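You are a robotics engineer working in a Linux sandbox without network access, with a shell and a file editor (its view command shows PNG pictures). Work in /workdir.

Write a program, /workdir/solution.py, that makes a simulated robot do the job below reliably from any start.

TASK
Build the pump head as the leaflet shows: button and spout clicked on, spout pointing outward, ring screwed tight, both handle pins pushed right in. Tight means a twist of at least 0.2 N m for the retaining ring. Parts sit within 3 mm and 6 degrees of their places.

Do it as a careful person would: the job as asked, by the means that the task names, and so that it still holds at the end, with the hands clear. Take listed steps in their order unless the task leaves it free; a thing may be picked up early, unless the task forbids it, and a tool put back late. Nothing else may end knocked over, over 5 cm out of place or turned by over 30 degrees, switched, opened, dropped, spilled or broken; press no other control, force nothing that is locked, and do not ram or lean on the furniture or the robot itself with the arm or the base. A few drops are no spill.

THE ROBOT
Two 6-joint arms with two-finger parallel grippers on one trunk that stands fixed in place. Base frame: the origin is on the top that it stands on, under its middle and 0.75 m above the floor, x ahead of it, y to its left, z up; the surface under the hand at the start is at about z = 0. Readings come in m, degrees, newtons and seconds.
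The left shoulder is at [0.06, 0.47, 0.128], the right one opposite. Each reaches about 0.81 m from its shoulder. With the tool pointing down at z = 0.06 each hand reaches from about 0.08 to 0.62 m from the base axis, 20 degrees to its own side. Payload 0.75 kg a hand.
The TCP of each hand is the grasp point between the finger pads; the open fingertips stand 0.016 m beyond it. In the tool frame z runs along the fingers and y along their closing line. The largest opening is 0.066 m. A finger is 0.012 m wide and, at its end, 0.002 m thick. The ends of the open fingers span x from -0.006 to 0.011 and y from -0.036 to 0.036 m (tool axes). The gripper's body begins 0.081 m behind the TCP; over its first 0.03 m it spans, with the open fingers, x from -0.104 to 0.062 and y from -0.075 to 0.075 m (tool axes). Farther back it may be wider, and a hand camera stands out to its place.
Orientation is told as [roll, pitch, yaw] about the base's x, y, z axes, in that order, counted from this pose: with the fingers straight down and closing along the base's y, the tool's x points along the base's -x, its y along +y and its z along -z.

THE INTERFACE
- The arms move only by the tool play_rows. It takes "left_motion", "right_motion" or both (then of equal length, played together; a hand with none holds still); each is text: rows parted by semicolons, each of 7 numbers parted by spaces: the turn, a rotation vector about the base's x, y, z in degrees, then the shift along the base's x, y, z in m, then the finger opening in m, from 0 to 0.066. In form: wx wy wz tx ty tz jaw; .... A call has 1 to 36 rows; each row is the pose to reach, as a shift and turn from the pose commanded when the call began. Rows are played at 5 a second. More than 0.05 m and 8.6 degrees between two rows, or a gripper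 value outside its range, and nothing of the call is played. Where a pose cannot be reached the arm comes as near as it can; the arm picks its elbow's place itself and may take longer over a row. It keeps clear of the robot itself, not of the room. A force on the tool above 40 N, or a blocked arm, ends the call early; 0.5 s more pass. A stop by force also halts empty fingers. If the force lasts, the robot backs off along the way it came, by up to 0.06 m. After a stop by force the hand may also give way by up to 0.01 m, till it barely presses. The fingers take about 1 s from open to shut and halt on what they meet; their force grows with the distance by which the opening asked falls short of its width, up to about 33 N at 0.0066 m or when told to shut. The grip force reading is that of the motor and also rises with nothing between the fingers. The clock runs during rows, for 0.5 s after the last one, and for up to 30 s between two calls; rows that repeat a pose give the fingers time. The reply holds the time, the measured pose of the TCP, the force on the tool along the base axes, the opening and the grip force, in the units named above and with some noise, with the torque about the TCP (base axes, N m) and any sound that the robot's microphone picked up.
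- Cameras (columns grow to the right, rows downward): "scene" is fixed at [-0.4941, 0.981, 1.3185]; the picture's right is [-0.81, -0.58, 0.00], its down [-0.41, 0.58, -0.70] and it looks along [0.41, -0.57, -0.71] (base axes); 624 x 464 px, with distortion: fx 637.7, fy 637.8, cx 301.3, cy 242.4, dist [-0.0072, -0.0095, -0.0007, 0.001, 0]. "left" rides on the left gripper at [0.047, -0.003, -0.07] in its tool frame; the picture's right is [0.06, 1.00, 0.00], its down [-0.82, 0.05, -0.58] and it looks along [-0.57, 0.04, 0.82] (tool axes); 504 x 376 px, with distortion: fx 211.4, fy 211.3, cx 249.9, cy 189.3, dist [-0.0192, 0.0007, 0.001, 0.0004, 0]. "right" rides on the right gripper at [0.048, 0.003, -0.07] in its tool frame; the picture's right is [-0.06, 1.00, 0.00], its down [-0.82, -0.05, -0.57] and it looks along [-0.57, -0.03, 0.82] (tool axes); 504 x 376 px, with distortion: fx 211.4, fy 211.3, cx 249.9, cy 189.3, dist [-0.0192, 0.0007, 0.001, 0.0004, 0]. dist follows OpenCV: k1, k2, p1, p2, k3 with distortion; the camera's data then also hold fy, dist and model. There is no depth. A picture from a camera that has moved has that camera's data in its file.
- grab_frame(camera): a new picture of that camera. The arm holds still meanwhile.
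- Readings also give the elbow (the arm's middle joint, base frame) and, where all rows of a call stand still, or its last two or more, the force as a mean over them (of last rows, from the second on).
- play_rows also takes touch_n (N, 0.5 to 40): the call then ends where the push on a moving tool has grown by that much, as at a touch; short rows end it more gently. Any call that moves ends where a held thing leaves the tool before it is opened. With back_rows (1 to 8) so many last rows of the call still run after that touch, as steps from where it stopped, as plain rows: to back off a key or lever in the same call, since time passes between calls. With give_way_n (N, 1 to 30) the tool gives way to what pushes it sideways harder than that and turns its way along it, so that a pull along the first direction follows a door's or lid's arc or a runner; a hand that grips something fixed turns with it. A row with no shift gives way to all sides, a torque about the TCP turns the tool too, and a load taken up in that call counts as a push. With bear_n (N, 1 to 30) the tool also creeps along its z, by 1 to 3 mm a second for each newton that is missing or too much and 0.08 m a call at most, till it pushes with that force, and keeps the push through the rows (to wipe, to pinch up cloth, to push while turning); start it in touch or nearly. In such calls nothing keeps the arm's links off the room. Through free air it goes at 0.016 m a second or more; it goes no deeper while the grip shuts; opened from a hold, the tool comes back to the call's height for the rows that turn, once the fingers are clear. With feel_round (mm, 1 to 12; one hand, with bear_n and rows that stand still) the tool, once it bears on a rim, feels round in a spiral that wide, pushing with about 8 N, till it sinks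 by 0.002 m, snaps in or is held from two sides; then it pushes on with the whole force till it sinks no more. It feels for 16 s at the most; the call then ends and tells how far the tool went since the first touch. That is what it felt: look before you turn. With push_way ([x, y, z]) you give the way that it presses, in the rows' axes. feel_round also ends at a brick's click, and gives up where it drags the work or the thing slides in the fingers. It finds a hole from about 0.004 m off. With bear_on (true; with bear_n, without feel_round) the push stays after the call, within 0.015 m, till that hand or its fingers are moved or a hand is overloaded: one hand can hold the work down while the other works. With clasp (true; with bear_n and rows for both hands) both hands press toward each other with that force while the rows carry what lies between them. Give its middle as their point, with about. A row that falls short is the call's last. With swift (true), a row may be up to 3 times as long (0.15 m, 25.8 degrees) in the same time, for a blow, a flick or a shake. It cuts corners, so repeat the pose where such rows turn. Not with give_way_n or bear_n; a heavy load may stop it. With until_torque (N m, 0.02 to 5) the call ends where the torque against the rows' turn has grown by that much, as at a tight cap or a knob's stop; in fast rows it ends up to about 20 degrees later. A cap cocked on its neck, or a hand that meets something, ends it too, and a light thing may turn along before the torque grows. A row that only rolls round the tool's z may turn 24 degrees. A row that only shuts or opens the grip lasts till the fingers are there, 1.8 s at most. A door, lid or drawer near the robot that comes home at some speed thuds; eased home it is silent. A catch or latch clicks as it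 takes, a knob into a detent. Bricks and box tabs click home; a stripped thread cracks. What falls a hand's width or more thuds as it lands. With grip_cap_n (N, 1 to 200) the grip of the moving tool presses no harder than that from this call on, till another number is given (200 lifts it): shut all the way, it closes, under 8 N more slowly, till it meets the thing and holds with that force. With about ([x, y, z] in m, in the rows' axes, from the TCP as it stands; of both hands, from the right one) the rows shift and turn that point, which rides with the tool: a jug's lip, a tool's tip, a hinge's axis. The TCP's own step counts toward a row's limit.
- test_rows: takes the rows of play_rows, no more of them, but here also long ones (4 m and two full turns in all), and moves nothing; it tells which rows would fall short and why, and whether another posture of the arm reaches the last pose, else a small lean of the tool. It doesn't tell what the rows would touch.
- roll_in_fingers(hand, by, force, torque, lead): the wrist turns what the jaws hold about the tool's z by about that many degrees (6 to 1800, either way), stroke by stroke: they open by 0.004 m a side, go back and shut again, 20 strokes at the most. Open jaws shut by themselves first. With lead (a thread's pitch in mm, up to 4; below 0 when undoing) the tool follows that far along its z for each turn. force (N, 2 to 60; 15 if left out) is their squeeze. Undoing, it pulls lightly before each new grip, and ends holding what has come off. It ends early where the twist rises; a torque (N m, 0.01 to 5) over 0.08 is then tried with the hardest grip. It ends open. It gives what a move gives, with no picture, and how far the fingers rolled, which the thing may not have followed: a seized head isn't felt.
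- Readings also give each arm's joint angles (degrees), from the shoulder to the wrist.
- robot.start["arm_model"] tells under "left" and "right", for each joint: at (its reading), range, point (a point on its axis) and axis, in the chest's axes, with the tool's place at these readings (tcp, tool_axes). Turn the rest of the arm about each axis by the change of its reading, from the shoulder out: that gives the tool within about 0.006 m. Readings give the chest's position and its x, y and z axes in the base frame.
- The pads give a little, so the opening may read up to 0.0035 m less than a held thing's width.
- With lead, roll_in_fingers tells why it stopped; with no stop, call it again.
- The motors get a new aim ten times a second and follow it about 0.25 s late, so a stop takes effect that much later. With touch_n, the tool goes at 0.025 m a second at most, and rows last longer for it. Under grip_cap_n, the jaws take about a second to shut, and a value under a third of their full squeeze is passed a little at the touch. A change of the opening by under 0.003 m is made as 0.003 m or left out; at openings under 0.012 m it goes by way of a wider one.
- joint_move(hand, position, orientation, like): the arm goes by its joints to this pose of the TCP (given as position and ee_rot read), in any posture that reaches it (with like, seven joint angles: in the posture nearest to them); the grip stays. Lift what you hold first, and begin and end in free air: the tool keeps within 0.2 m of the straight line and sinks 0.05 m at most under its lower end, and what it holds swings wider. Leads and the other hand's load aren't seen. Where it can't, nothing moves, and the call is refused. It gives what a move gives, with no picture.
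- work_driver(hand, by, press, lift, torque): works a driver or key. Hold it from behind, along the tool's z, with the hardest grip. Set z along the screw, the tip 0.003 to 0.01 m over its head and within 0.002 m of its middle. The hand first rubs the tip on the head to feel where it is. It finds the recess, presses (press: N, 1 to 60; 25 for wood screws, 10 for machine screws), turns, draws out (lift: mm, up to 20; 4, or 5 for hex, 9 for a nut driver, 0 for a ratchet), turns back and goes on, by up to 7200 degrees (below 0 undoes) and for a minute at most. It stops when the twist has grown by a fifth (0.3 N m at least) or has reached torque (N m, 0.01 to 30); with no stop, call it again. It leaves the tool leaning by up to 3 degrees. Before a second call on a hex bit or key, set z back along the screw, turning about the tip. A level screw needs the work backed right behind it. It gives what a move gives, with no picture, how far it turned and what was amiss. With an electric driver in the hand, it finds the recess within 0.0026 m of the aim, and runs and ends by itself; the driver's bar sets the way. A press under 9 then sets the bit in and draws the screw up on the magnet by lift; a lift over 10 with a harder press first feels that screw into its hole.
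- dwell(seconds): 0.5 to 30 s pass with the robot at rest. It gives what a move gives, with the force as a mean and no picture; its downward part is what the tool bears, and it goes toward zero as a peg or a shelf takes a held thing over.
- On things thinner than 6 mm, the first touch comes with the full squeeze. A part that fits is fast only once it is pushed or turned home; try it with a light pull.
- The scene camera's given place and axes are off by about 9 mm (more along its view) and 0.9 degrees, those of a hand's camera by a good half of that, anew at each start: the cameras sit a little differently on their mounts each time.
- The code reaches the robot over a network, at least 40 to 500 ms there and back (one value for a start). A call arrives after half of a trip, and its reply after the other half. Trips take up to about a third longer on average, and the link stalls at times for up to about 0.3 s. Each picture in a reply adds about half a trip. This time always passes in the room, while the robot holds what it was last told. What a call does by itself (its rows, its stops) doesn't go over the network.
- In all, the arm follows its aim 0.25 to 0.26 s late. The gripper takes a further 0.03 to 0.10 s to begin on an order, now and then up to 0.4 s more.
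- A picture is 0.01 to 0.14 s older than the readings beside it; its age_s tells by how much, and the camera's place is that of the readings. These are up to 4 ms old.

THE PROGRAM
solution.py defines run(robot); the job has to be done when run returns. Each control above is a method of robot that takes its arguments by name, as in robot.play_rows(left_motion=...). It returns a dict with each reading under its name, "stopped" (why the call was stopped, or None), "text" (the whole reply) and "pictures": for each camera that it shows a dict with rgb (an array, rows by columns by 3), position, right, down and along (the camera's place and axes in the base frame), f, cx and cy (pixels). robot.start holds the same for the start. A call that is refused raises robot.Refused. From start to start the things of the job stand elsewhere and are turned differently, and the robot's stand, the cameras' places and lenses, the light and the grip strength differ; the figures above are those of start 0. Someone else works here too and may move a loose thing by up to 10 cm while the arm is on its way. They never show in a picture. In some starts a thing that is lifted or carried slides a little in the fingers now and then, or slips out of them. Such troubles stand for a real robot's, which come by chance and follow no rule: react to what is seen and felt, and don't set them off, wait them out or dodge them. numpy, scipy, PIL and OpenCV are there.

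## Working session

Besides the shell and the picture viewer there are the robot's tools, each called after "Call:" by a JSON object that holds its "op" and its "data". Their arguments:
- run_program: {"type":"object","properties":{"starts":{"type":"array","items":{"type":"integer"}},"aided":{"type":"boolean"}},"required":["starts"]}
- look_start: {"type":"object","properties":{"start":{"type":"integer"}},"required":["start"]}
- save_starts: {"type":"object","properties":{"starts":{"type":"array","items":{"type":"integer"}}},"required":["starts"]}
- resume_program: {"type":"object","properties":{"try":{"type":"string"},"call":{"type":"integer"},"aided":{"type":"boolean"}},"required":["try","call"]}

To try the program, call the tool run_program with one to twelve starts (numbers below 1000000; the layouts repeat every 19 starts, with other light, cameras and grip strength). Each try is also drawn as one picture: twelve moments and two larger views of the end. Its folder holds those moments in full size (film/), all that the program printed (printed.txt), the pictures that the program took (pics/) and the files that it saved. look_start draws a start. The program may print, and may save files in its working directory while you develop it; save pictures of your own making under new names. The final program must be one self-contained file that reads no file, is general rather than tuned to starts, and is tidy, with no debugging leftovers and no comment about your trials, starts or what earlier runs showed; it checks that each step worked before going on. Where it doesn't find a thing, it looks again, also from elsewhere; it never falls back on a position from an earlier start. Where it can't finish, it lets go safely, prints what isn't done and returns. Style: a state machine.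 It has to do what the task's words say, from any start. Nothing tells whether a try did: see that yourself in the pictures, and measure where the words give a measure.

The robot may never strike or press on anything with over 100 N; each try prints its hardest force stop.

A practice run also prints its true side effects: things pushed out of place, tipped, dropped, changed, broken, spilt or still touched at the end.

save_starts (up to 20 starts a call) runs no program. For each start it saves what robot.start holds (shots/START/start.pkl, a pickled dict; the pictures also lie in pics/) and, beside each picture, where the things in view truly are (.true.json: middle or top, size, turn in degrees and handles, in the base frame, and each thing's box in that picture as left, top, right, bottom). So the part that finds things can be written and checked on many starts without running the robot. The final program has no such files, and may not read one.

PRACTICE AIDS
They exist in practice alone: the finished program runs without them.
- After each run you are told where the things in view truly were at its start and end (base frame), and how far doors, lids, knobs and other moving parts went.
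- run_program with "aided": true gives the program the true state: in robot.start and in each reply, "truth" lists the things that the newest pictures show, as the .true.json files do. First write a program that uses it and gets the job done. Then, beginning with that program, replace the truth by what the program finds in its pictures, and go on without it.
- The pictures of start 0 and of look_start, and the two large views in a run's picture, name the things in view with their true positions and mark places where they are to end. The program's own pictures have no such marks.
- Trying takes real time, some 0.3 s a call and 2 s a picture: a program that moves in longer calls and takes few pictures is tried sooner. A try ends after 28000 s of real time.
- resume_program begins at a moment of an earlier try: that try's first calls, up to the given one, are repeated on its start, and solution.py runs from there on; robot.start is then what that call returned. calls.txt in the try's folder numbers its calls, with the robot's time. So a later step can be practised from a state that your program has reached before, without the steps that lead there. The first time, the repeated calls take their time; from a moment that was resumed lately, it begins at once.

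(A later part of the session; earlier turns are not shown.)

```bash
cd /workdir && cat src/00_head.py src/10_poses.py src/60_kinematics.py src/65_eye.py src/70_arm.py
```

```text
"""Builds the pump head with two soft arms, guided by their hand cameras.

Poses are 4 x 4 matrices in the base frame, in metres. Models and offsets are written in millimetres.
"""
import functools
import itertools

import cv2
import numpy as np
from scipy.spatial import cKDTree
from scipy.spatial.transform import Rotation

MM = 0.001
DEG = np.pi / 180
EX, EY, EZ = np.eye(3)
UNITS = np.repeat([MM, DEG], 3)
# ---------------------------------------------------------------------------------------------- poses

def unit(v):
    return v / np.maximum(np.linalg.norm(v, axis=-1, keepdims=True), 1e-12)


def exp_turn(v):
    return cv2.Rodrigues(np.array(v, float))[0]


def log_turn(R):
    v = np.array([R[2, 1] - R[1, 2], R[0, 2] - R[2, 0], R[1, 0] - R[0, 1]]) / 2
    sin, cos = np.sqrt(v @ v), (R[0, 0] + R[1, 1] + R[2, 2] - 1) / 2
    if cos < -0.99:
        return Rotation.from_matrix(R).as_rotvec()
    return v * (np.arctan2(sin, cos) / sin if sin > 1e-12 else 1)


def pose(R=np.eye(3), p=(0, 0, 0)):
    M = np.eye(4)
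    M[:3, :3], M[:3, 3] = R, p
    return M


def shift(x=0.0, y=0.0, z=0.0):
    """A shift given in millimetres."""
    return pose(p=(x * MM, y * MM, z * MM))


def turn(axis, degrees):
    return pose(exp_turn(axis * degrees * DEG))


def inverse(M):
    return pose(M[:3, :3].T, -M[:3, :3].T @ M[:3, 3])


def apply(M, points):
    return np.asarray(points) @ M[:3, :3].T + M[:3, 3]


def nudge(M, d):
    """The pose M shifted by d[:3] and turned about its own origin by the rotation vector d[3:]."""
    return pose(exp_turn(d[3:]) @ M[:3, :3], M[:3, 3] + d[:3])


def gap(A, B):
    """The nudge that takes pose B to pose A."""
    return np.concatenate([A[:3, 3] - B[:3, 3], log_turn(A[:3, :3] @ B[:3, :3].T)])


def heading(v):
    return np.arctan2(v[1], v[0]) / DEG


def angle(a, b):
    return np.arccos(np.clip(unit(a) @ unit(b), -1, 1)) / DEG


def distance(A, B):
    """How far apart the origins of two poses are, in millimetres."""
    return np.linalg.norm(A[:3, 3] - B[:3, 3]) / MM


def grid(*spans):
    """All points of a regular grid about the origin; each span is (reach, step)."""
    axes = [np.arange(-int(reach / step), int(reach / step) + 1) * step for reach, step in spans]
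    return np.stack(np.meshgrid(*axes, indexing='ij'), -1).reshape(-1, len(spans))
# ----------------------------------------------------------------------------------------- kinematics

SIDES = {'left': 1, 'right': -1}
SHOULDER = np.array([0.06, 0.47, 0.128])
UPPER_ARM, UPPER_BEND, FOREARM, HAND = 0.3059, 11.23 * DEG, 0.3, 0.1997
LOWEST = np.array([-60, -60, 20, -100, 12, -168]) * DEG
HIGHEST = np.array([75.3, 66, 160, 100, 122, 168]) * DEG     # the first joint is held up by the robot's body
DOWN = pose(np.diag([-1.0, 1.0, -1.0]))


def about_y(a):
    c, s = np.cos(a), np.sin(a)
    return np.array([[c, 0, s], [0, 1, 0], [-s, 0, c]])


def about_z(a):
    c, s = np.cos(a), np.sin(a)
    return np.array([[c, -s, 0], [s, c, 0], [0, 0, 1]])


def forward(side, q):
    """The tool's pose at the joint angles q."""
    swing = about_z(-side * q[0])
    fore = swing @ about_y(q[1] + q[2])
    R = fore @ about_z(-side * q[3]) @ about_y(q[4]) @ about_z(-side * q[5])
    elbow = SHOULDER * [1, side, 1] + UPPER_ARM * swing @ about_y(q[1] + UPPER_BEND)[:, 2]
    return pose(R, elbow + FOREARM * fore[:, 2] + HAND * R[:, 2])


def backward(side, M):
    """The joint angles for the tool pose M with the elbow up and the wrist bent down, or None if out of reach."""
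    wrist = M[:3, 3] - HAND * M[:3, 2] - SHOULDER * [1, side, 1]
    cos = (wrist @ wrist - UPPER_ARM ** 2 - FOREARM ** 2) / (2 * UPPER_ARM * FOREARM)
    if abs(cos) > 1:
        return None
    swing, bend = np.arctan2(wrist[1], wrist[0]), np.arccos(cos)
    lift = np.arctan2(np.hypot(*wrist[:2]), wrist[2]) - np.arctan2(FOREARM * np.sin(bend), UPPER_ARM + FOREARM * cos)
    W = (about_z(swing) @ about_y(lift + bend)).T @ M[:3, :3]
    return np.array([-side * swing, lift - UPPER_BEND, bend + UPPER_BEND, -side * np.arctan2(W[1, 2], W[0, 2]),
                     np.arccos(np.clip(W[2, 2], -1, 1)), -side * np.arctan2(W[2, 1], -W[2, 0])])


def levers(q):
    """How hard gravity loads the shoulder, the elbow, the forearm's roll and the wrist; 1 is about the most."""
    upper, fore = np.sin(q[1] + UPPER_BEND), q[1] + q[2]
    hand = np.sin(fore) * np.cos(q[4]) + np.cos(fore) * np.sin(q[4]) * np.cos(q[3])
    elbow = 0.8 * np.sin(fore) + 0.2 * hand
    roll = -np.sin(fore) * np.sin(q[4]) * np.sin(q[3])
    wrist = np.sin(fore) * np.cos(q[4]) * np.cos(q[3]) + np.cos(fore) * np.sin(q[4])
    return np.array([0, 0.6 * upper + 0.45 * elbow, elbow, roll, wrist, 0])


def polar(side, swing, reach, height, twist=0, lean=0):
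    """A tool pose told from the shoulder: swung toward the middle, leaning outward, twisted about itself."""
    outward = pose(p=SHOULDER * [1, side, 0]) @ turn(EZ, -side * swing) @ shift(reach, 0, height)
    return outward @ turn(EY, -lean) @ turn(EZ, side * twist) @ DOWN


def jacobian(side, q, point=np.eye(4)):
    """How a pose that rides with the tool moves with each joint."""
    M = forward(side, q) @ point
    return np.array([gap(forward(side, q + step) @ point, M) / 1e-6 for step in np.eye(6) * 1e-6]).T
# ---------------------------------------------------------------------------------------- calibration

def read_pose(reading, name):
    R = Rotation.from_euler('xyz', reading[name + '_ee_rot'], degrees=True).as_matrix()
    return pose(R @ DOWN[:3, :3], reading[name + '_position'])


class Eye:
    """A hand camera with what is known of its mount and of how far its arm's joints are off their readings."""

    def __init__(self, name, start):
        self.name, self.side = name, SIDES[name]
        self.given_mount = inverse(read_pose(start, name)) @ camera_pose(start['pictures'][name])
        self.mount, self.fingers_mount = Node(self.given_mount), self.given_mount
        self.errors = Numbers(np.zeros(10))

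    def true_joints(self, q):
        return q + self.errors.value[:6] + np.r_[0, self.errors.value[6:], 0] * levers(q)

    def tool(self, q):
        """Where the tool truly is at the joint readings q."""
        return forward(self.side, self.true_joints(q))

    def view(self, picture, opening):
        view = View(picture)
        view.eye, view.opening = self, opening
        view.q = backward(self.side, camera_pose(picture) @ inverse(self.given_mount))
        view.camera = Node(self.camera(view.q))
        self.cover(view)
        return view

    def camera(self, q):
        return self.tool(q) @ self.mount.value

    def cover(self, view):
        view.cover(np.vstack([s.shape.triangles(s.pose()) for s in self.finger_sights(view)]))

    def finger_sights(self, view):
        def slim_part(points, contour):
            x, y, z = points.T / MM
            return contour & ((z > -32) | (z > -50) & (x < -10) & (abs(y) < 9))
        return [Sight(view, shape, WORLD, shift(y=side * view.opening / 2), camera=self.mount, choose=slim_part)
                for side, shape in FINGERS.items()]

    def find_mount(self, views):
        """Finds how the camera sits on the hand from the fingers' outlines."""
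        sights = [sight for view in views for sight in self.finger_sights(view)]
        for view in views:
            view.cover(np.zeros((0, 3, 3)))
        shifts, support = grid((13, 1), (13, 1), (13, 1.5)) * MM, 0
        for sight in sights:
            M, directions = sight.pose(), sight.trace([], spacing=6)
            k = sight.trust > 0
            support += sight.view.support(apply(M, sight.points[k]), directions[k] @ M[:3, :3].T, shifts, 2)
        self.mount.value = self.mount.value @ pose(p=-shifts[support.argmax()])
        adjust(sights, [tie(self.mount, self.given_mount, [5, 5, 5, 0.35, 0.35, 0.35])])
        self.fingers_mount = self.mount.value
        for view in views:
            self.cover(view)
        return mean_score(sights)

    def hold(self, view, sigma):
        """The tie that keeps a view's camera near where the arm's joints put it."""
        def misses():
            return gap(view.camera.value @ inverse(self.mount.value), self.tool(view.q)) / (UNITS * sigma)
        return Tie([view.camera, self.errors, self.mount], misses)

    def usual_errors(self):
        return Tie([self.errors], lambda: self.errors.value / DEG / [1, 1, 1, 2.5, 1.8, 2.5, 0.4, 0.4, 0.3, 0.3])


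def landmarks(views, reach, half=9):
    """Spots that look alike in the plans of two views: the views' numbers, the rays, how alike, whether bare mat."""
    size, found = half + reach, []
    plans = [view.plan(hues(view.tones()) * np.float32([0.4, 1.5, 1]), 0) for view in views]
    seen = [view.plan(view.free * (view.steepness() > 0.5), 0) for view in views]
    whole = [cv2.erode(mask, np.ones((2 * half - 3,) * 2, np.uint8)) for mask in seen]
    for i, plan in enumerate(plans):
        corner = sum(cv2.cornerMinEigenVal(channel, 11) for channel in cv2.split(plan)) * whole[i]
        peaks = (corner == cv2.dilate(corner, np.ones((13, 13)))) & (corner > 0)
        for r, c in np.argwhere(peaks[size:-size, size:-size]) + size:
            patch = plan[r - half:r + half + 1, c - half:c + half + 1]
            for j in (j for j in range(i + 1, len(views)) if seen[j][r, c]):
                around = plans[j][r - size:r + size + 1, c - size:c + size + 1]
                _, alike, _, (dc, dr) = cv2.minMaxLoc(cv2.matchTemplate(around, patch, cv2.TM_CCOEFF_NORMED))
                r2, c2 = r + dr - reach, c + dc - reach
                if alike > 0.7 and 0 < min(dr, dc) and max(dr, dc) < 2 * reach and whole[j][r2, c2]:
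                    ends = (i, PLAN[r, c]), (j, PLAN[r2, c2])
                    rays = [apply(inverse(views[k].camera.value), [*at, 0]) for k, at in ends]
                    found.append(((i, j), rays, alike, patch[..., 1].min() > 1.5 * MAT))
    return [np.array(column) for column in zip(*found)]


def line_up(views):
    """Finds the joints' errors: they have to bring each landmark to one place in all views."""
    eyes = list(dict.fromkeys(view.eye for view in views))

    def misses():
        cameras = np.array([view.eye.camera(view.q) for view in views])[which] / MM
        slope = np.einsum('nkij,nkj->nki', cameras[..., :3, :3], rays)
        slope = slope[..., :2] / slope[..., 2:]
        places = cameras[..., :2, 3] + slope * (np.where(bare, 0, 11)[:, None, None] - cameras[..., 2, 3:])
        apart, parallax = places[:, 0] - places[:, 1], np.where(bare, 0, 4)[:, None] * (slope[:, 0] - slope[:, 1])
        rise = -np.sum(apart * parallax, 1) / (np.sum(parallax ** 2, 1) + 1)
        return np.c_[apart + rise[:, None] * parallax, rise]

    for reach, widths in ((28, (50, 35, 25, 18, 12, 9, 6)), (9, (8, 5, 3, 3))):
        which, rays, alike, bare = landmarks(views, reach)
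        for width in widths:
            weights = np.sqrt(ramp(alike, 0.6, 0.9)) / (1 + np.sum(misses() ** 2, 1) / width ** 2) / min(width, 6)
            ties = [Tie([eye.errors for eye in eyes], lambda: (misses() * weights[:, None]).ravel())]
            solve([(t.nodes, t.slopes(), t.misses(), 1) for t in ties + [eye.usual_errors() for eye in eyes]])
        for view in views:
            view.camera.value = view.eye.camera(view.q)
    return np.sum(np.linalg.norm(misses(), axis=1) < 3), len(which)
# ------------------------------------------------------------------------------------------- the arms

OPEN = 66
STIFFNESS = np.array([165, 265, 280, 52, 120, 20])            # N m for each radian that a joint is held back
JOINT_SETS = [3, 4, 5], [0, 3, 4, 5], [0, 2, 3, 4, 5], [0, 1, 3, 4, 5], [0, 1, 2, 3, 4, 5]   # the finest first


class Trouble(Exception):
    """A step did not go as it should."""


class Arm(Eye):
    """A soft arm. Its joints rest below their aim and stick, so each aim leads its joint by a learnt slack."""

    def __init__(self, robot, name):
        super().__init__(name, robot.start)
        self.robot, self.other = robot, None
        self.load = self.site = self.held = None             # the thing in the hand, where it is gripped, and how
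        self.read(robot.start)
        self.asked, self.learnt = OPEN, np.zeros((2, 6))
        self.aim = self.q + self.lead(self.q, 0)

    def read(self, reply):
        self.q = backward(self.side, read_pose(reply, self.name))
        self.opening = reply[self.name + '_gripper_width'] / MM
        self.force = np.array(reply.get(self.name + '_mean force') or reply[self.name + '_contact_force'])
        self.torque = np.array(reply[self.name + '_torque'])

    def pose(self):
        return self.tool(self.q)

    def point(self):
        """The load's pose in the tool's frame."""
        return self.held.value @ inverse(self.site)

    def joints(self, M):
        """The joint readings at which the tool truly stands at M, or None if it cannot."""
        q = backward(self.side, M)
        if q is not None:
            q = 2 * q - self.true_joints(q)
            if (q > LOWEST).all() and (q < HIGHEST).all():
                return q

    def lead(self, q, way):
        """How far the aim has to lie from q to move each joint one way (-1 or 1), or to leave it at rest (0)."""
        load = levers(q)
        sag = np.array([0, 0.22, 0, 0, 0, 0]) + load * [0, 1.72, 0.45, 0, 0, 0]
        stick = np.array([0.17, 0.48, 0.5, 0.12, 0.25, 0.2]) + abs(load) * [0, 1.17, 0, 0, 0, 0]
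        return (way * stick - sag) * DEG + (1 - way) / 2 * self.learnt[0] + (1 + way) / 2 * self.learnt[1]

    def rows(self, aims, openings):
        start = forward(self.side, self.aim)
        steps = [gap(forward(self.side, q), start) for q in aims]
        return ';'.join('%.4f %.4f %.4f %.6f %.6f %.6f %.4f' % (*d[3:] / DEG, *d[:3], np.clip(w, 0, OPEN) * MM)
                        for d, w in zip(steps, np.broadcast_to(openings, len(aims))))

    def play(self, aims, opening=None, **options):
        """Sends the aims as rows of one call; returns the reply."""
        self.asked = self.asked if opening is None else opening
        reply = self.robot.play_rows(**{self.name + '_motion': self.rows(aims, self.asked)}, **options)
        self.note(reply, aims[-1])
        self.other.read(reply)
        return reply

    def note(self, reply, aim):
        self.read(reply)
        if reply['stopped']:
            self.aim = self.q.copy()
        elif 'out of reach' in reply['text']:
            self.aim = self.q + self.lead(self.q, 0)
        else:
            self.aim = np.array(aim)

    def ways(self, change):
        return np.clip(change / (0.02 * DEG), -1, 1)

    def step(self, change, rows=1):
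        """Moves the joints by a small change and leaves them at rest; learns their slack from the outcome."""
        q, way = self.q, self.ways(change)
        aims = [q + change * k / rows + self.lead(q, way) for k in [*range(rows + 1), rows, rows]]
        reply = self.play(aims + [q + change + self.lead(q, 0)])
        short = np.clip(q + change - self.q, -0.4 * DEG, 0.4 * DEG)
        self.learnt += 0.25 * short * [way == -1, way == 1]
        self.learnt = np.clip(self.learnt, -1 * DEG, 1 * DEG)
        return reply

    def settle(self, goal, tolerance, point=np.eye(4), tries=8):
        """Steps till a pose that rides with the tool is at the goal, within a tolerance along the goal's axes."""
        scale = np.kron(np.eye(2), goal[:3, :3].T) / (UNITS * tolerance)[:, None]
        for k in range(tries + 1):
            miss = scale @ gap(goal, self.pose() @ point)
            if abs(miss).max() < 1 or k == tries:
                return abs(miss).max()
            slopes = scale @ jacobian(self.side, self.true_joints(self.q), point)
            for joints in JOINT_SETS:
                change = np.zeros(6)
                change[joints] = np.linalg.lstsq(slopes[:, joints], miss, rcond=None)[0]
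                if abs(miss - slopes @ change).max() < 0.75:
                    break
            self.step(change, 1 + int(abs(change).max() / (2 * DEG)))

    def follow(self, path, opening=None, **options):
        """Plays a path of joint readings and leaves the joints at rest."""
        path = np.array([self.q, *path])
        ways = self.ways(np.diff(path, axis=0))
        aims = [q + self.lead(q, way) for q, way in zip([*path, path[-1], path[-1]], [ways[0], *ways, ways[-1], 0])]
        for k in range(0, len(aims), 12):
            reply = self.play(aims[k:k + 12], opening, **options)
            if reply['stopped']:
                raise Trouble(f"the {self.name} arm was stopped: {reply['stopped']}")

    def swing(self, *corners, opening=None):
        """Goes through some joint readings, from each to the next on the shortest way of the joints."""
        self.follow(joint_path([self.q, *corners]), opening, swift=True)

    def line(self, M, opening=None, speed=15):
        """Goes to the pose M on a straight line, by up to speed mm a row."""
        start = self.pose()
        d = gap(M, start)
        rows = int(1.3 * max(np.linalg.norm(d[:3]) / MM / speed, np.linalg.norm(d[3:]) / DEG / 5)) + 1
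        path = [self.joints(nudge(start, d * f)) for f in eased(rows)]
        if any(q is None for q in path):
            raise Trouble(f'the {self.name} arm cannot reach there')
        self.follow(path, opening)

    def grip(self, opening):
        """Moves the fingers alone."""
        self.play([self.aim] * 3, opening)

    def look(self):
        return self.view(self.robot.grab_frame(camera=self.name)['pictures'][self.name], self.opening)


def joint_path(corners):
    """The rows of joint readings on a way through some corners, slower at each of them."""
    path = []
    for a, b in zip(corners, corners[1:]):
        turned = np.abs(b - a) / DEG
        if turned.max() > 0.01:
            rows = int(max(turned @ [0.21, 0.21, 0.17, 0.08, 0.08, 0], turned.sum() / 11)) + 2
            path += [a + (b - a) * f for f in eased(rows)]
    return path or corners[-1:]


def eased(n):
    """n fractions of a way, with a soft start and a soft end."""
    t = np.arange(1, n + 1) / n
    return t - 0.6 * np.sin(2 * np.pi * t) / (2 * np.pi)
```

```bash
cd /workdir && cat src/20_mesh.py src/30_models.py src/40_views.py src/50_fit.py
```

```text
# --------------------------------------------------------------------------------------------- meshes

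def skin(loops):
    """A closed mesh (corners, triangles) over a stack of loops."""
    loops = np.asarray(loops, float)
    m, n = loops.shape[:2]
    i, j = np.meshgrid(np.arange(m - 1), np.arange(n), indexing='ij')
    a, b, k = (i * n + j).ravel(), (i * n + (j + 1) % n).ravel(), np.arange(1, n - 1)
    faces = [np.c_[a, b, b + n], np.c_[a, b + n, a + n], np.c_[0 * k, k + 1, k], np.c_[0 * k, k, k + 1] + (m - 1) * n]
    return loops.reshape(-1, 3), np.vstack(faces)


def circle(radius, n):
    a = np.arange(n) * 2 * np.pi / n
    return np.c_[np.cos(a), np.sin(a), 0 * a] * radius * (1 + (np.pi / n) ** 2 / 3)


def lathe(profile, n=24, at=(0, 0, 0), about=np.eye(4)):
    """A solid of revolution; the profile lists (radius, height) from the bottom round the outside."""
    corners, faces = skin([circle(r, n) + [0, 0, z] for r, z in profile])
    return corners @ about[:3, :3].T + at, faces


def hoop(profile, n=32):
    corners, faces = lathe(profile + profile[:1], n)
    return corners[:-n], faces[:-2 * (n - 2)] % (len(corners) - n)


def box(x0, x1, y0, y1, z0, z1):
    (x0, x1), (y0, y1) = sorted((x0, x1)), sorted((y0, y1))
    return skin([[(x0, y0, z), (x1, y0, z), (x1, y1, z), (x0, y1, z)] for z in (z0, z1)])


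def sweep(path, section, side):
    """A section carried along a path, with its second axis kept along side."""
    path = np.asarray(path, float)
    d = unit(np.diff(path, axis=0))
    along = unit(np.vstack([d[:1], d[:-1] + d[1:], d[-1:]]))
    across = np.cross(side, along) / np.sum(along * np.vstack([d, d[-1:]]), 1)[:, None]
    return skin([p + np.outer(section[:, 0], a) + np.outer(section[:, 1], side) for p, a in zip(path, across)])


def arc(centre, radius, start, end, n):
    a = np.linspace(start, end, n) * DEG
    return np.c_[np.cos(a), np.sin(a)] * radius + centre


class Shape:
    """Painted meshes with their convex edges and with points strewn over their surface."""

    def __init__(self, **painted):
        pieces = [(PAINTS.index(paint), V, F) for paint, meshes in painted.items() for V, F in meshes]
        starts = np.cumsum([0] + [len(V) for _, V, _ in pieces])
        self.corners = np.vstack([V for _, V, _ in pieces]) * MM
        self.faces = np.vstack([F + start for (_, _, F), start in zip(pieces, starts)])
        self.paint = np.concatenate([np.full(len(F), paint) for paint, _, F in pieces])
        a, b, c = self.corners[self.faces].transpose(1, 0, 2)
        cross = np.cross(b - a, c - a)
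        self.normals = unit(cross)
        self.centre = (self.corners.min(0) + self.corners.max(0)) / 2
        self.radius = np.linalg.norm(self.corners - self.centre, axis=1).max()

        edges = np.stack([self.faces, np.roll(self.faces, -1, 1)], 2).reshape(-1, 2)
        order = np.lexsort((edges[:, 0] < edges[:, 1], edges.max(1), edges.min(1)))
        edges, sides = edges[order][1::2], (order // 3).reshape(-1, 2)[:, ::-1]
        n1, n2 = self.normals[sides[:, 0]], self.normals[sides[:, 1]]
        cos = np.sum(n1 * n2, 1)
        convex = np.sum(np.cross(n1, n2) * (self.corners[edges[:, 1]] - self.corners[edges[:, 0]]), 1) > 0
        keep = convex & (cos < 0.9999)
        self.edges, self.sides, self.sharp = edges[keep], sides[keep], cos[keep] < 0.5

        area = np.cumsum(np.linalg.norm(cross, axis=1))
        n = max(300, int(area[-1] / 2 / (3.5 * MM) ** 2))
        self.dot_face = np.searchsorted(area, (np.arange(n) + 0.5) * area[-1] / n)
        self.few = np.linspace(0, n - 1, 140).astype(int)
        u, v = (np.arange(n)[:, None] * [0.7548777, 0.5698403] % 1).T
        weights = np.c_[1 - np.sqrt(u), np.sqrt(u) * (1 - v), np.sqrt(u) * v]
        self.dots = np.einsum('ij,ijk->ik', weights, self.corners[self.faces[self.dot_face]])

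    def triangles(self, M):
        return apply(M, self.corners)[self.faces]

    def on_edges(self, edge, t):
        """Points at the fractions t of the given edges, and the edges' directions."""
        a, b = self.corners[self.edges[edge, 0]], self.corners[self.edges[edge, 1]]
        return a + t[:, None] * (b - a), unit(b - a)
# --------------------------------------------------------------------------------------------- models

PAINTS = ['black', 'slate', 'grey', 'white', 'steel', 'red', 'orange', 'yellow', 'green']


def finger(side):
    """A finger in the tool's frame when the grip is shut."""
    loops = []
    for z, bulge in ((-80, 0), (-60, 5), (-53, 7), (-47, 6), (-41, 3.2), (-37, 0), (16, 0)):
        d = 16 - z
        far, near, outer = -1.9 - 0.36 * min(d, 72), 7.9 + 0.2 * min(d, 72) + bulge, 2 + 0.43 * min(d, 60)
        loop = np.array([(far, 0.1 * d, z), (near, 0.12 * d, z), (near, outer, z), (far, outer, z)])
        loops.append((loop * [1, side, 1])[::side])
    return Shape(black=[skin(loops)])


FINGERS = {side: finger(side) for side in (1, -1)}


def housing():
    body = lathe([(56, 0), (56, 25.5), (55.5, 26), (40.2, 26), (40.2, 44.1), (39.6, 44.7), (26.8, 44.7), (26.8, 54),
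                  (24.5, 54), (24.5, 16), (7, 16), (7, 19), (3.2, 19), (3.2, 5)], 40)
    socket = lathe([(11.6, 16), (11.6, 30.1), (5.1, 30.1), (5.1, 18)], 20, (64.3, 0, 0))
    pieces = [body, socket, box(50, 74.8, -10, 10, 10.4, 17), box(-74.4, -50, -15.1, 15.1, 9, 25.7)]
    for s in (1, -1):
        pieces += [box(-9.1, 9.1, 36 * s, 41 * s, 25, 44.1), box(10.2, 14.7, 42 * s, 51.5 * s, 25, 35.5)]
    return Shape(black=pieces)


def handle():
    path = np.vstack([(9.7, 47.7), arc((-45.6, 23.4), 24.3, 90, 180, 7),
                      arc((-45.6, -23.4), 24.3, 180, 270, 7), (9.7, -47.7)])
    section = np.array([(-6.3, 0), (6.3, 0), (6.3, 14.4), (-6.3, 14.4)])
    holes = [lathe([(2.6, 41.35), (2.6, 54.05)], 12, (0, 0, 7.8), turn(EX, 90 * s)) for s in (1, -1)]
    return Shape(slate=[sweep(np.c_[path, np.zeros(len(path))], section, EZ)] + holes)


def spout():
    path = np.vstack([(0, 26.8), arc((32.5, 15), 11.8, 90, 19, 6), (46.9, 9.4)])
    hub = lathe([(4.7, 0), (4.7, 11.2), (8.4, 11.2), (8.4, 31.5), (7.3, 34), (4.9, 35)], 16)
    return Shape(black=[hub], steel=[sweep(np.insert(path, 1, 0, 1), circle(4.3, 12), EY)])


def tray():
    posts = [lathe([(7, 7), (7, 21.2), (3, 21.2), (3, 9)], 16, (-35.1, -75.1, 0)),
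             lathe([(8.8, 7), (8.8, 17)], 16, (-35.1, -10, 0)),
             lathe([(11, 7), (11, 21.5), (5.1, 21.5), (5.1, 9)], 20, (-12, 65, 0)), box(-42, -31.7, 59, 71, 7, 29.7)]
    posts += [box(36 + 2.5 * s, 36 + 7.5 * s, y - 2, y + 2, 7, 18) for y in (-66, -51, 9, 24) for s in (1, -1)]
    return Shape(grey=[box(-70, 70, -110, 110, 0, 8)], white=posts)


SHAPES = {
    'housing': housing(), 'handle': handle(), 'spout': spout(), 'tray': tray(),
    'valve': Shape(orange=[lathe([(2.6, 0), (2.6, 13), (8.2, 13), (8.2, 14.6), (4.9, 14.6), (4.9, 34)], 16)]),
    'spring': Shape(steel=[hoop([(11.5, 0), (11.5, 34), (10.1, 34), (10.1, 0)], 20)]),
    'bellows': Shape(white=[lathe([(23.9, 0), (23.9, 37.7), (5.5, 37.7), (5.5, 46)], 32)]),
    'button': Shape(red=[lathe([(23.9, 0), (23.9, 1.5), (20.9, 1.5), (19.6, 18)], 32)]),
    'ring': Shape(grey=[hoop([(29.9, 0), (29.9, 18.6), (29.5, 19), (21, 19), (21, 17.4), (28, 17.4), (28, 0)])]),
    'pin': Shape(steel=[lathe([(1.5, 0), (2.2, 1.5), (2.2, 25)], 12)], yellow=[lathe([(6.3, 24), (6.3, 35)], 16)]),
}
# ------------------------------------------------------------------------------------------- pictures

MAT = 0.65                                                   # the mat is greener than this
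CELL = 2 * MM
PLAN = np.stack(np.meshgrid(np.arange(-0.14, 0.72, CELL), np.arange(-0.7, 0.7, CELL), indexing='ij'), -1)


def ramp(x, low, high):
    return np.clip((x - low) / (high - low), 0, 1)


def camera_pose(picture):
    u, _, v = np.linalg.svd(np.array([picture['right'], picture['down'], picture['along']]).T)
    return pose(u @ v, picture['position'])


class View:
    """One picture of a hand camera, freed of its distortion, with its edges and what covers it."""

    def __init__(self, picture):
        self.size = np.array(picture['rgb'].shape[1::-1])
        self.focal = np.array([picture['f'], picture.get('fy', picture['f'])])
        self.middle = np.array([picture['cx'], picture['cy']])
        self.lens = np.vstack([np.c_[np.diag(self.focal), self.middle], EZ])
        maps = cv2.initUndistortRectifyMap(self.lens, np.array(picture.get('dist', np.zeros(5)), float), None,
                                           self.lens, self.size.tolist(), cv2.CV_32FC1)
        self.rgb = cv2.remap(picture['rgb'], *maps, cv2.INTER_CUBIC, borderMode=cv2.BORDER_REPLICATE)
        self.cover(np.zeros((0, 3, 3)))

    def cover(self, triangles):
        """Notes the camera-frame triangles of the hand, and masks them in the picture."""
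        self.covers, self.free = triangles, self.beside(triangles)
        View.edge_field.cache_clear()

    def beside(self, triangles):
        """1 where the picture is clear of some camera-frame triangles and of its own border, else 0."""
        mask = np.ones(self.rgb.shape[:2], np.uint8)
        for corners in self.project(triangles[triangles[..., 2].min(1) > 0.004]).clip(-4000, 4000).round():
            cv2.fillConvexPoly(mask, corners.astype(np.int32), 0)
        return cv2.erode(mask, np.ones((7, 7), np.uint8), borderValue=0, borderType=cv2.BORDER_CONSTANT)

    def project(self, points):
        return points[..., :2] / np.maximum(points[..., 2:], 1e-4) * self.focal + self.middle

    def inside(self, uv):
        return ((uv > 3) & (uv < self.size - 4)).all(-1)

    def steepness(self):
        """For each pixel, the steepness of its ray: 1 straight down, 0 for a level or rising ray."""
        x, y = (np.float32((np.arange(n) - c) / f) for n, c, f in zip(self.size, self.middle, self.focal))
        a, b, c = np.float32(-self.camera.value[2, :3])
        return np.maximum(a * x + b * y[:, None] + c, 0) / np.sqrt(x ** 2 + y[:, None] ** 2 + 1)

    def tones(self):
        """The smoothed picture on a square-root scale, which evens out light and shade."""
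        return np.sqrt(cv2.GaussianBlur(self.rgb.astype(np.float32), (0, 0), 0.7) + 4)

    @functools.lru_cache(5)
    def slopes(self):
        """The colour gradients along the columns and the rows, and their usual size on plain ground."""
        tones = self.tones()
        gx, gy = (cv2.Sobel(tones, -1, dx, 1 - dx, scale=0.125) for dx in (1, 0))
        return gx, gy, float(np.median(np.linalg.norm(gx[::4, ::4], axis=2)))

    @functools.lru_cache(8)
    def edge_field(self, blur):
        """Edge direction (as a doubled angle) times edge strength, spread over blur pixels."""
        gx, gy, noise = self.slopes()
        xx, yy, xy = (np.einsum('ijk,ijk->ij', a, b) for a, b in ((gx, gx), (gy, gy), (gx, gy)))
        field = np.dstack([xx - yy, 2 * xy]) / (xx + yy + (0.12 + 3 * noise) ** 2)[..., None]
        return cv2.GaussianBlur(field, (0, 0), blur) * (1 + 0.5 * blur) * self.free[..., None]

    @functools.lru_cache(20)
    def paints(self):
        """How well each pixel suits each paint, from 0 to 255. Bare steel is told by its many edges."""
        hue = hues(self.tones())
        mat = (hue[..., 1] > MAT) & (self.free > 0)
        level = np.percentile(hue[..., 0][mat] if mat.any() else hue[..., 0], 30)
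        light, green, warm = cv2.split(hue * np.float32([1, 8, 8] / level))
        hot = ramp(warm, 1.6, 2.6)
        plain = ramp(green, 1, 0.5) * (1 - hot)
        busy = cv2.GaussianBlur(np.linalg.norm(self.edge_field(0.5), axis=2), (0, 0), 2)
        suits = dict(black=plain * ramp(light, 1, 0.7), slate=plain * ramp(abs(light - 0.95), 0.55, 0.3),
                     grey=plain * ramp(light, 0.7, 0.95), white=plain * ramp(light, 0.85, 1.15),
                     steel=ramp(busy, 0.1, 0.5) * ramp(green, 1.5, 0.9) * (1 - hot), red=hot * ramp(green, -1.3, -1.9),
                     orange=hot * ramp(abs(green + 0.95), 1.1, 0.6), yellow=hot * ramp(green, -0.3, 0.2),
                     green=1 - plain - hot)
        return (np.dstack([suits[paint] for paint in PAINTS]) * 255).astype(np.uint8)

    def plan(self, image, height):
        """An image of this view, laid on the level plane at a height."""
        cell = np.array([[0, CELL, PLAN[0, 0, 0]], [CELL, 0, PLAN[0, 0, 1]], [0, 0, height], [0, 0, 1]])
        return cv2.warpPerspective(image, self.lens @ inverse(self.camera.value)[:3] @ cell, PLAN.shape[1::-1],
                                   flags=cv2.INTER_LINEAR | cv2.WARP_INVERSE_MAP)

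    def edge_peaks(self, uv, normal, reach):
        """Offsets and strengths of the edges that cross the normals within reach pixels of uv."""
        gx, gy, noise = self.slopes()
        steps = np.arange(-reach - 1, reach + 1.01, 0.5)
        at = uv[:, None] + steps[:, None] * normal[:, None]
        gx, gy, nx, ny = sample(gx, at), sample(gy, at), normal[:, 0, None, None], normal[:, 1, None, None]
        across = cv2.GaussianBlur(np.linalg.norm(gx * nx + gy * ny, axis=2), (3, 1), 0)
        along = np.linalg.norm(gx * ny - gy * nx, axis=2)
        a, b, c = across[:, :-2], across[:, 1:-1], across[:, 2:]
        offset = steps[1:-1] + 0.25 * (a - c) / np.minimum(a - 2 * b + c, -1e-6)
        strength = np.maximum(b - 0.7 * along[:, 1:-1] - 1.5 * noise, 0) * ((b >= a) & (b > c))
        return np.where(strength > 0, offset, 0), strength / (strength + 0.15 + 2 * noise)

    def normals(self, points, directions):
        """Where camera-frame edge points lie in the picture, and the edges' normals there."""
        uv = self.project(points)
        d = unit(self.project(points + 1e-4 * directions) - uv)
        return uv, np.stack([d[..., 1], -d[..., 0]], -1)

    def shows(self, points, triangles, slack=1.2 * MM):
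        """Which camera-frame points are in the picture and behind neither the hand nor the triangles."""
        a, b, c = np.vstack([self.covers] + triangles).transpose(1, 0, 2)
        normal = np.cross(b - a, c - a)
        depth = np.sum(normal * a, 1)
        a, b, c, normal, depth = (x[depth < 0].astype(np.float32) for x in (a, b, c, normal, depth))
        near = (points - slack * unit(points)).astype(np.float32)
        behind = near @ normal.T < depth
        for p, q in ((a, b), (b, c), (c, a)):
            behind &= near @ np.cross(p, q).T <= 0
        return (points[:, 2] > 0.015) & self.inside(self.project(points)) & ~behind.any(1)

    def outline(self, shape, M, others=(), spacing=2.5):
        """The visible edge points of a shape at camera-frame pose M: edge, place on it, whether on a contour."""
        corners = apply(M, shape.corners)
        front = np.sum(shape.normals * (inverse(M)[:3, 3] - shape.corners[shape.faces[:, 0]]), 1)[shape.sides] > 0
        contour = front[:, 0] != front[:, 1]
        edge = np.flatnonzero((contour | front[:, 0] & shape.sharp) & (corners[shape.edges, 2].max(1) > 0.02))
        a, b = corners[shape.edges[edge, 0]], corners[shape.edges[edge, 1]]
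        length = np.minimum(np.linalg.norm(self.project(a) - self.project(b), axis=1), 500) / spacing
        ends = np.r_[0, np.cumsum(length)]
        at = np.arange(0.5, ends[-1], max(1, ends[-1] / 900))
        k = np.searchsorted(ends, at) - 1
        t = (at - ends[k]) / length[k]
        seen = self.shows(a[k] + t[:, None] * (b - a)[k], [corners[shape.faces], *others])
        return edge[k[seen]], t[seen], contour[edge[k[seen]]]

    def support(self, points, directions, shifts, blur):
        """The mean edge evidence under camera-frame edge points for each camera-frame shift."""
        _, normal = self.normals(points, directions)
        field = sample(self.edge_field(blur), self.project(points + shifts[:, None]))
        nx, ny = normal.T
        return (field[..., 0] * (nx * nx - ny * ny) + field[..., 1] * 2 * nx * ny).mean(1)


def hues(tones):
    """Lightness, greenness and warmth (red against blue) of square-root tones."""
    return tones @ np.float32([[1 / 3, -0.65, 1], [1 / 3, 1, 0], [1 / 3, -0.35, -1]])


def sample(image, uv):
    return cv2.remap(image, uv.astype(np.float32), None, cv2.INTER_LINEAR)
# ---------------------------------------------------------------------------- fitting models to edges

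class Node:
    """A pose that an adjustment may change."""
    size = 6
    step = staticmethod(nudge)

    def __init__(self, value, free=True):
        self.value, self.free, self.spread = value.copy(), free, np.zeros((self.size, self.size))


class Numbers(Node):
    """Plain numbers that an adjustment may change."""
    step = staticmethod(np.add)

    def __init__(self, values):
        self.size = len(values)
        super().__init__(np.array(values, float))


WORLD = Node(np.eye(4), free=False)


class Sight:
    """A shape, placed on a node by an offset, as one view shows it. With no weight it only covers others."""

    def __init__(self, view, shape, node, offset=np.eye(4), weight=1.0, camera=None, choose=None):
        self.view, self.shape, self.node, self.offset, self.weight = view, shape, node, offset, weight
        self.camera, self.choose = camera or view.camera, choose
        self.count, self.score = 0, 0.0

    def pose(self):
        return inverse(self.camera.value) @ self.node.value @ self.offset

    def trace(self, others, spacing=2.5):
        """Takes the edge points that should be visible now; returns their directions."""
        self.edge, self.t, contour = self.view.outline(self.shape, self.pose(), others, spacing)
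        self.points, directions = self.shape.on_edges(self.edge, self.t)
        self.trust = np.where(contour, 1, 0.4)
        if self.choose:
            self.trust = self.trust * self.choose(self.points, contour)
        self.count = self.trust.sum()
        return directions

    def search(self, others, reach):
        M, directions = self.pose(), self.trace(others)
        if self.count:
            self.uv, self.normal = self.view.normals(apply(M, self.points), directions @ M[:3, :3].T)
            self.offsets, self.strengths = self.view.edge_peaks(self.uv, self.normal, reach)

    def equations(self, width):
        """The least-squares term of the edge points, each matched with its likeliest edge."""
        P = apply(self.pose(), self.points)
        misses = self.offsets - np.sum((self.view.project(P) - self.uv) * self.normal, 1)[:, None]
        liking = self.strengths / (1 + (misses / width) ** 2)
        best = np.arange(len(P)), liking.argmax(1)
        miss = misses[best]
        weight = self.weight * self.trust * liking[best] / (1 + (miss / width) ** 2) / (1 + width ** 2)
        self.score = float(self.trust @ (self.strengths[best] * np.exp(-0.8 * miss ** 2)) / self.count)
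        n = self.normal * self.view.focal
        pull = np.c_[n, -np.sum(n * P[:, :2], 1) / P[:, 2]] / P[:, 2:] @ self.camera.value[:3, :3].T
        world = apply(self.camera.value, P)
        nodes = [node for node in (self.node, self.camera) if node.free]
        slopes = [np.c_[pull, np.cross(world - n.value[:3, 3], pull)] * (1 if n is self.node else -1) for n in nodes]
        return nodes, np.hstack(slopes) if nodes else None, miss, weight


class Tie:
    """Something known beforehand: misses(), in standard deviations, should be small."""

    def __init__(self, nodes, misses):
        self.nodes, self.misses = [node for node in nodes if node.free], misses

    def slopes(self):
        now, columns = self.misses(), []
        for node in self.nodes:
            value = node.value
            for step in np.eye(node.size) * 1e-6:
                node.value = node.step(value, step)
                columns.append((now - self.misses()) / 1e-6)
            node.value = value
        return np.array(columns).reshape(-1, len(now)).T


def tie(node, M, sigma, on=WORLD):
    """The node stands at pose M in the frame of another; sigma is in mm and degrees, in that frame's axes."""
    return Tie([node, on], lambda: gap(inverse(on.value) @ node.value, M) / (UNITS * sigma))


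def solve(terms):
    """One least-squares step; each term holds free nodes, slopes, misses and weights."""
    nodes = list(dict.fromkeys(node for term in terms for node in term[0]))
    ends = np.cumsum([0] + [node.size for node in nodes])
    place = {node: np.arange(start, start + node.size) for node, start in zip(nodes, ends)}
    normal, right = np.eye(ends[-1]) * 1e-3, np.zeros(ends[-1])
    for group, slopes, misses, weights in terms:
        if group:
            k = np.concatenate([place[node] for node in group])
            normal[np.ix_(k, k)] += (slopes.T * weights) @ slopes
            right[k] += slopes.T @ (weights * misses)
    spread = np.linalg.inv(normal)
    step = spread @ right
    for node, k in place.items():
        node.value, node.spread = node.step(node.value, step[k]), spread[np.ix_(k, k)]


def adjust(sights, ties=(), reaches=(5, 3, 2)):
    """Moves all free nodes till the shapes' edges lie on the pictures' edges and the ties are kept."""
    for reach in reaches:
        for sight, others in covering(sights):
            sight.search(others, reach)
        slopes = [t.slopes() for t in ties]
        for width in np.maximum(reach * np.array([0.6, 0.35, 0.2, 0.2]), 0.5):
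            solve([s.equations(width) for s in sights if s.weight and s.count]
                  + [(t.nodes, slope, t.misses(), 1) for t, slope in zip(ties, slopes)])


def covering(sights):
    """Each sight that has weight, with the triangles of the other shapes that may cover it in its view."""
    poses = [s.pose() for s in sights]
    centres = np.array([apply(M, s.shape.centre) for s, M in zip(sights, poses)])
    sizes = np.arcsin(np.minimum([s.shape.radius for s in sights] / np.linalg.norm(centres, axis=1), 1))
    near = np.arccos(np.clip(unit(centres) @ unit(centres).T, -1, 1)) < sizes + sizes[:, None]
    for sight, row in zip(sights, near):
        if sight.weight:
            yield sight, [s.shape.triangles(M) for s, M, close in zip(sights, poses, row)
                          if close and s.view is sight.view and s is not sight]


def mean_score(sights):
    return sum(s.score * s.count for s in sights) / (sum(s.count for s in sights) + 1e-9)
```

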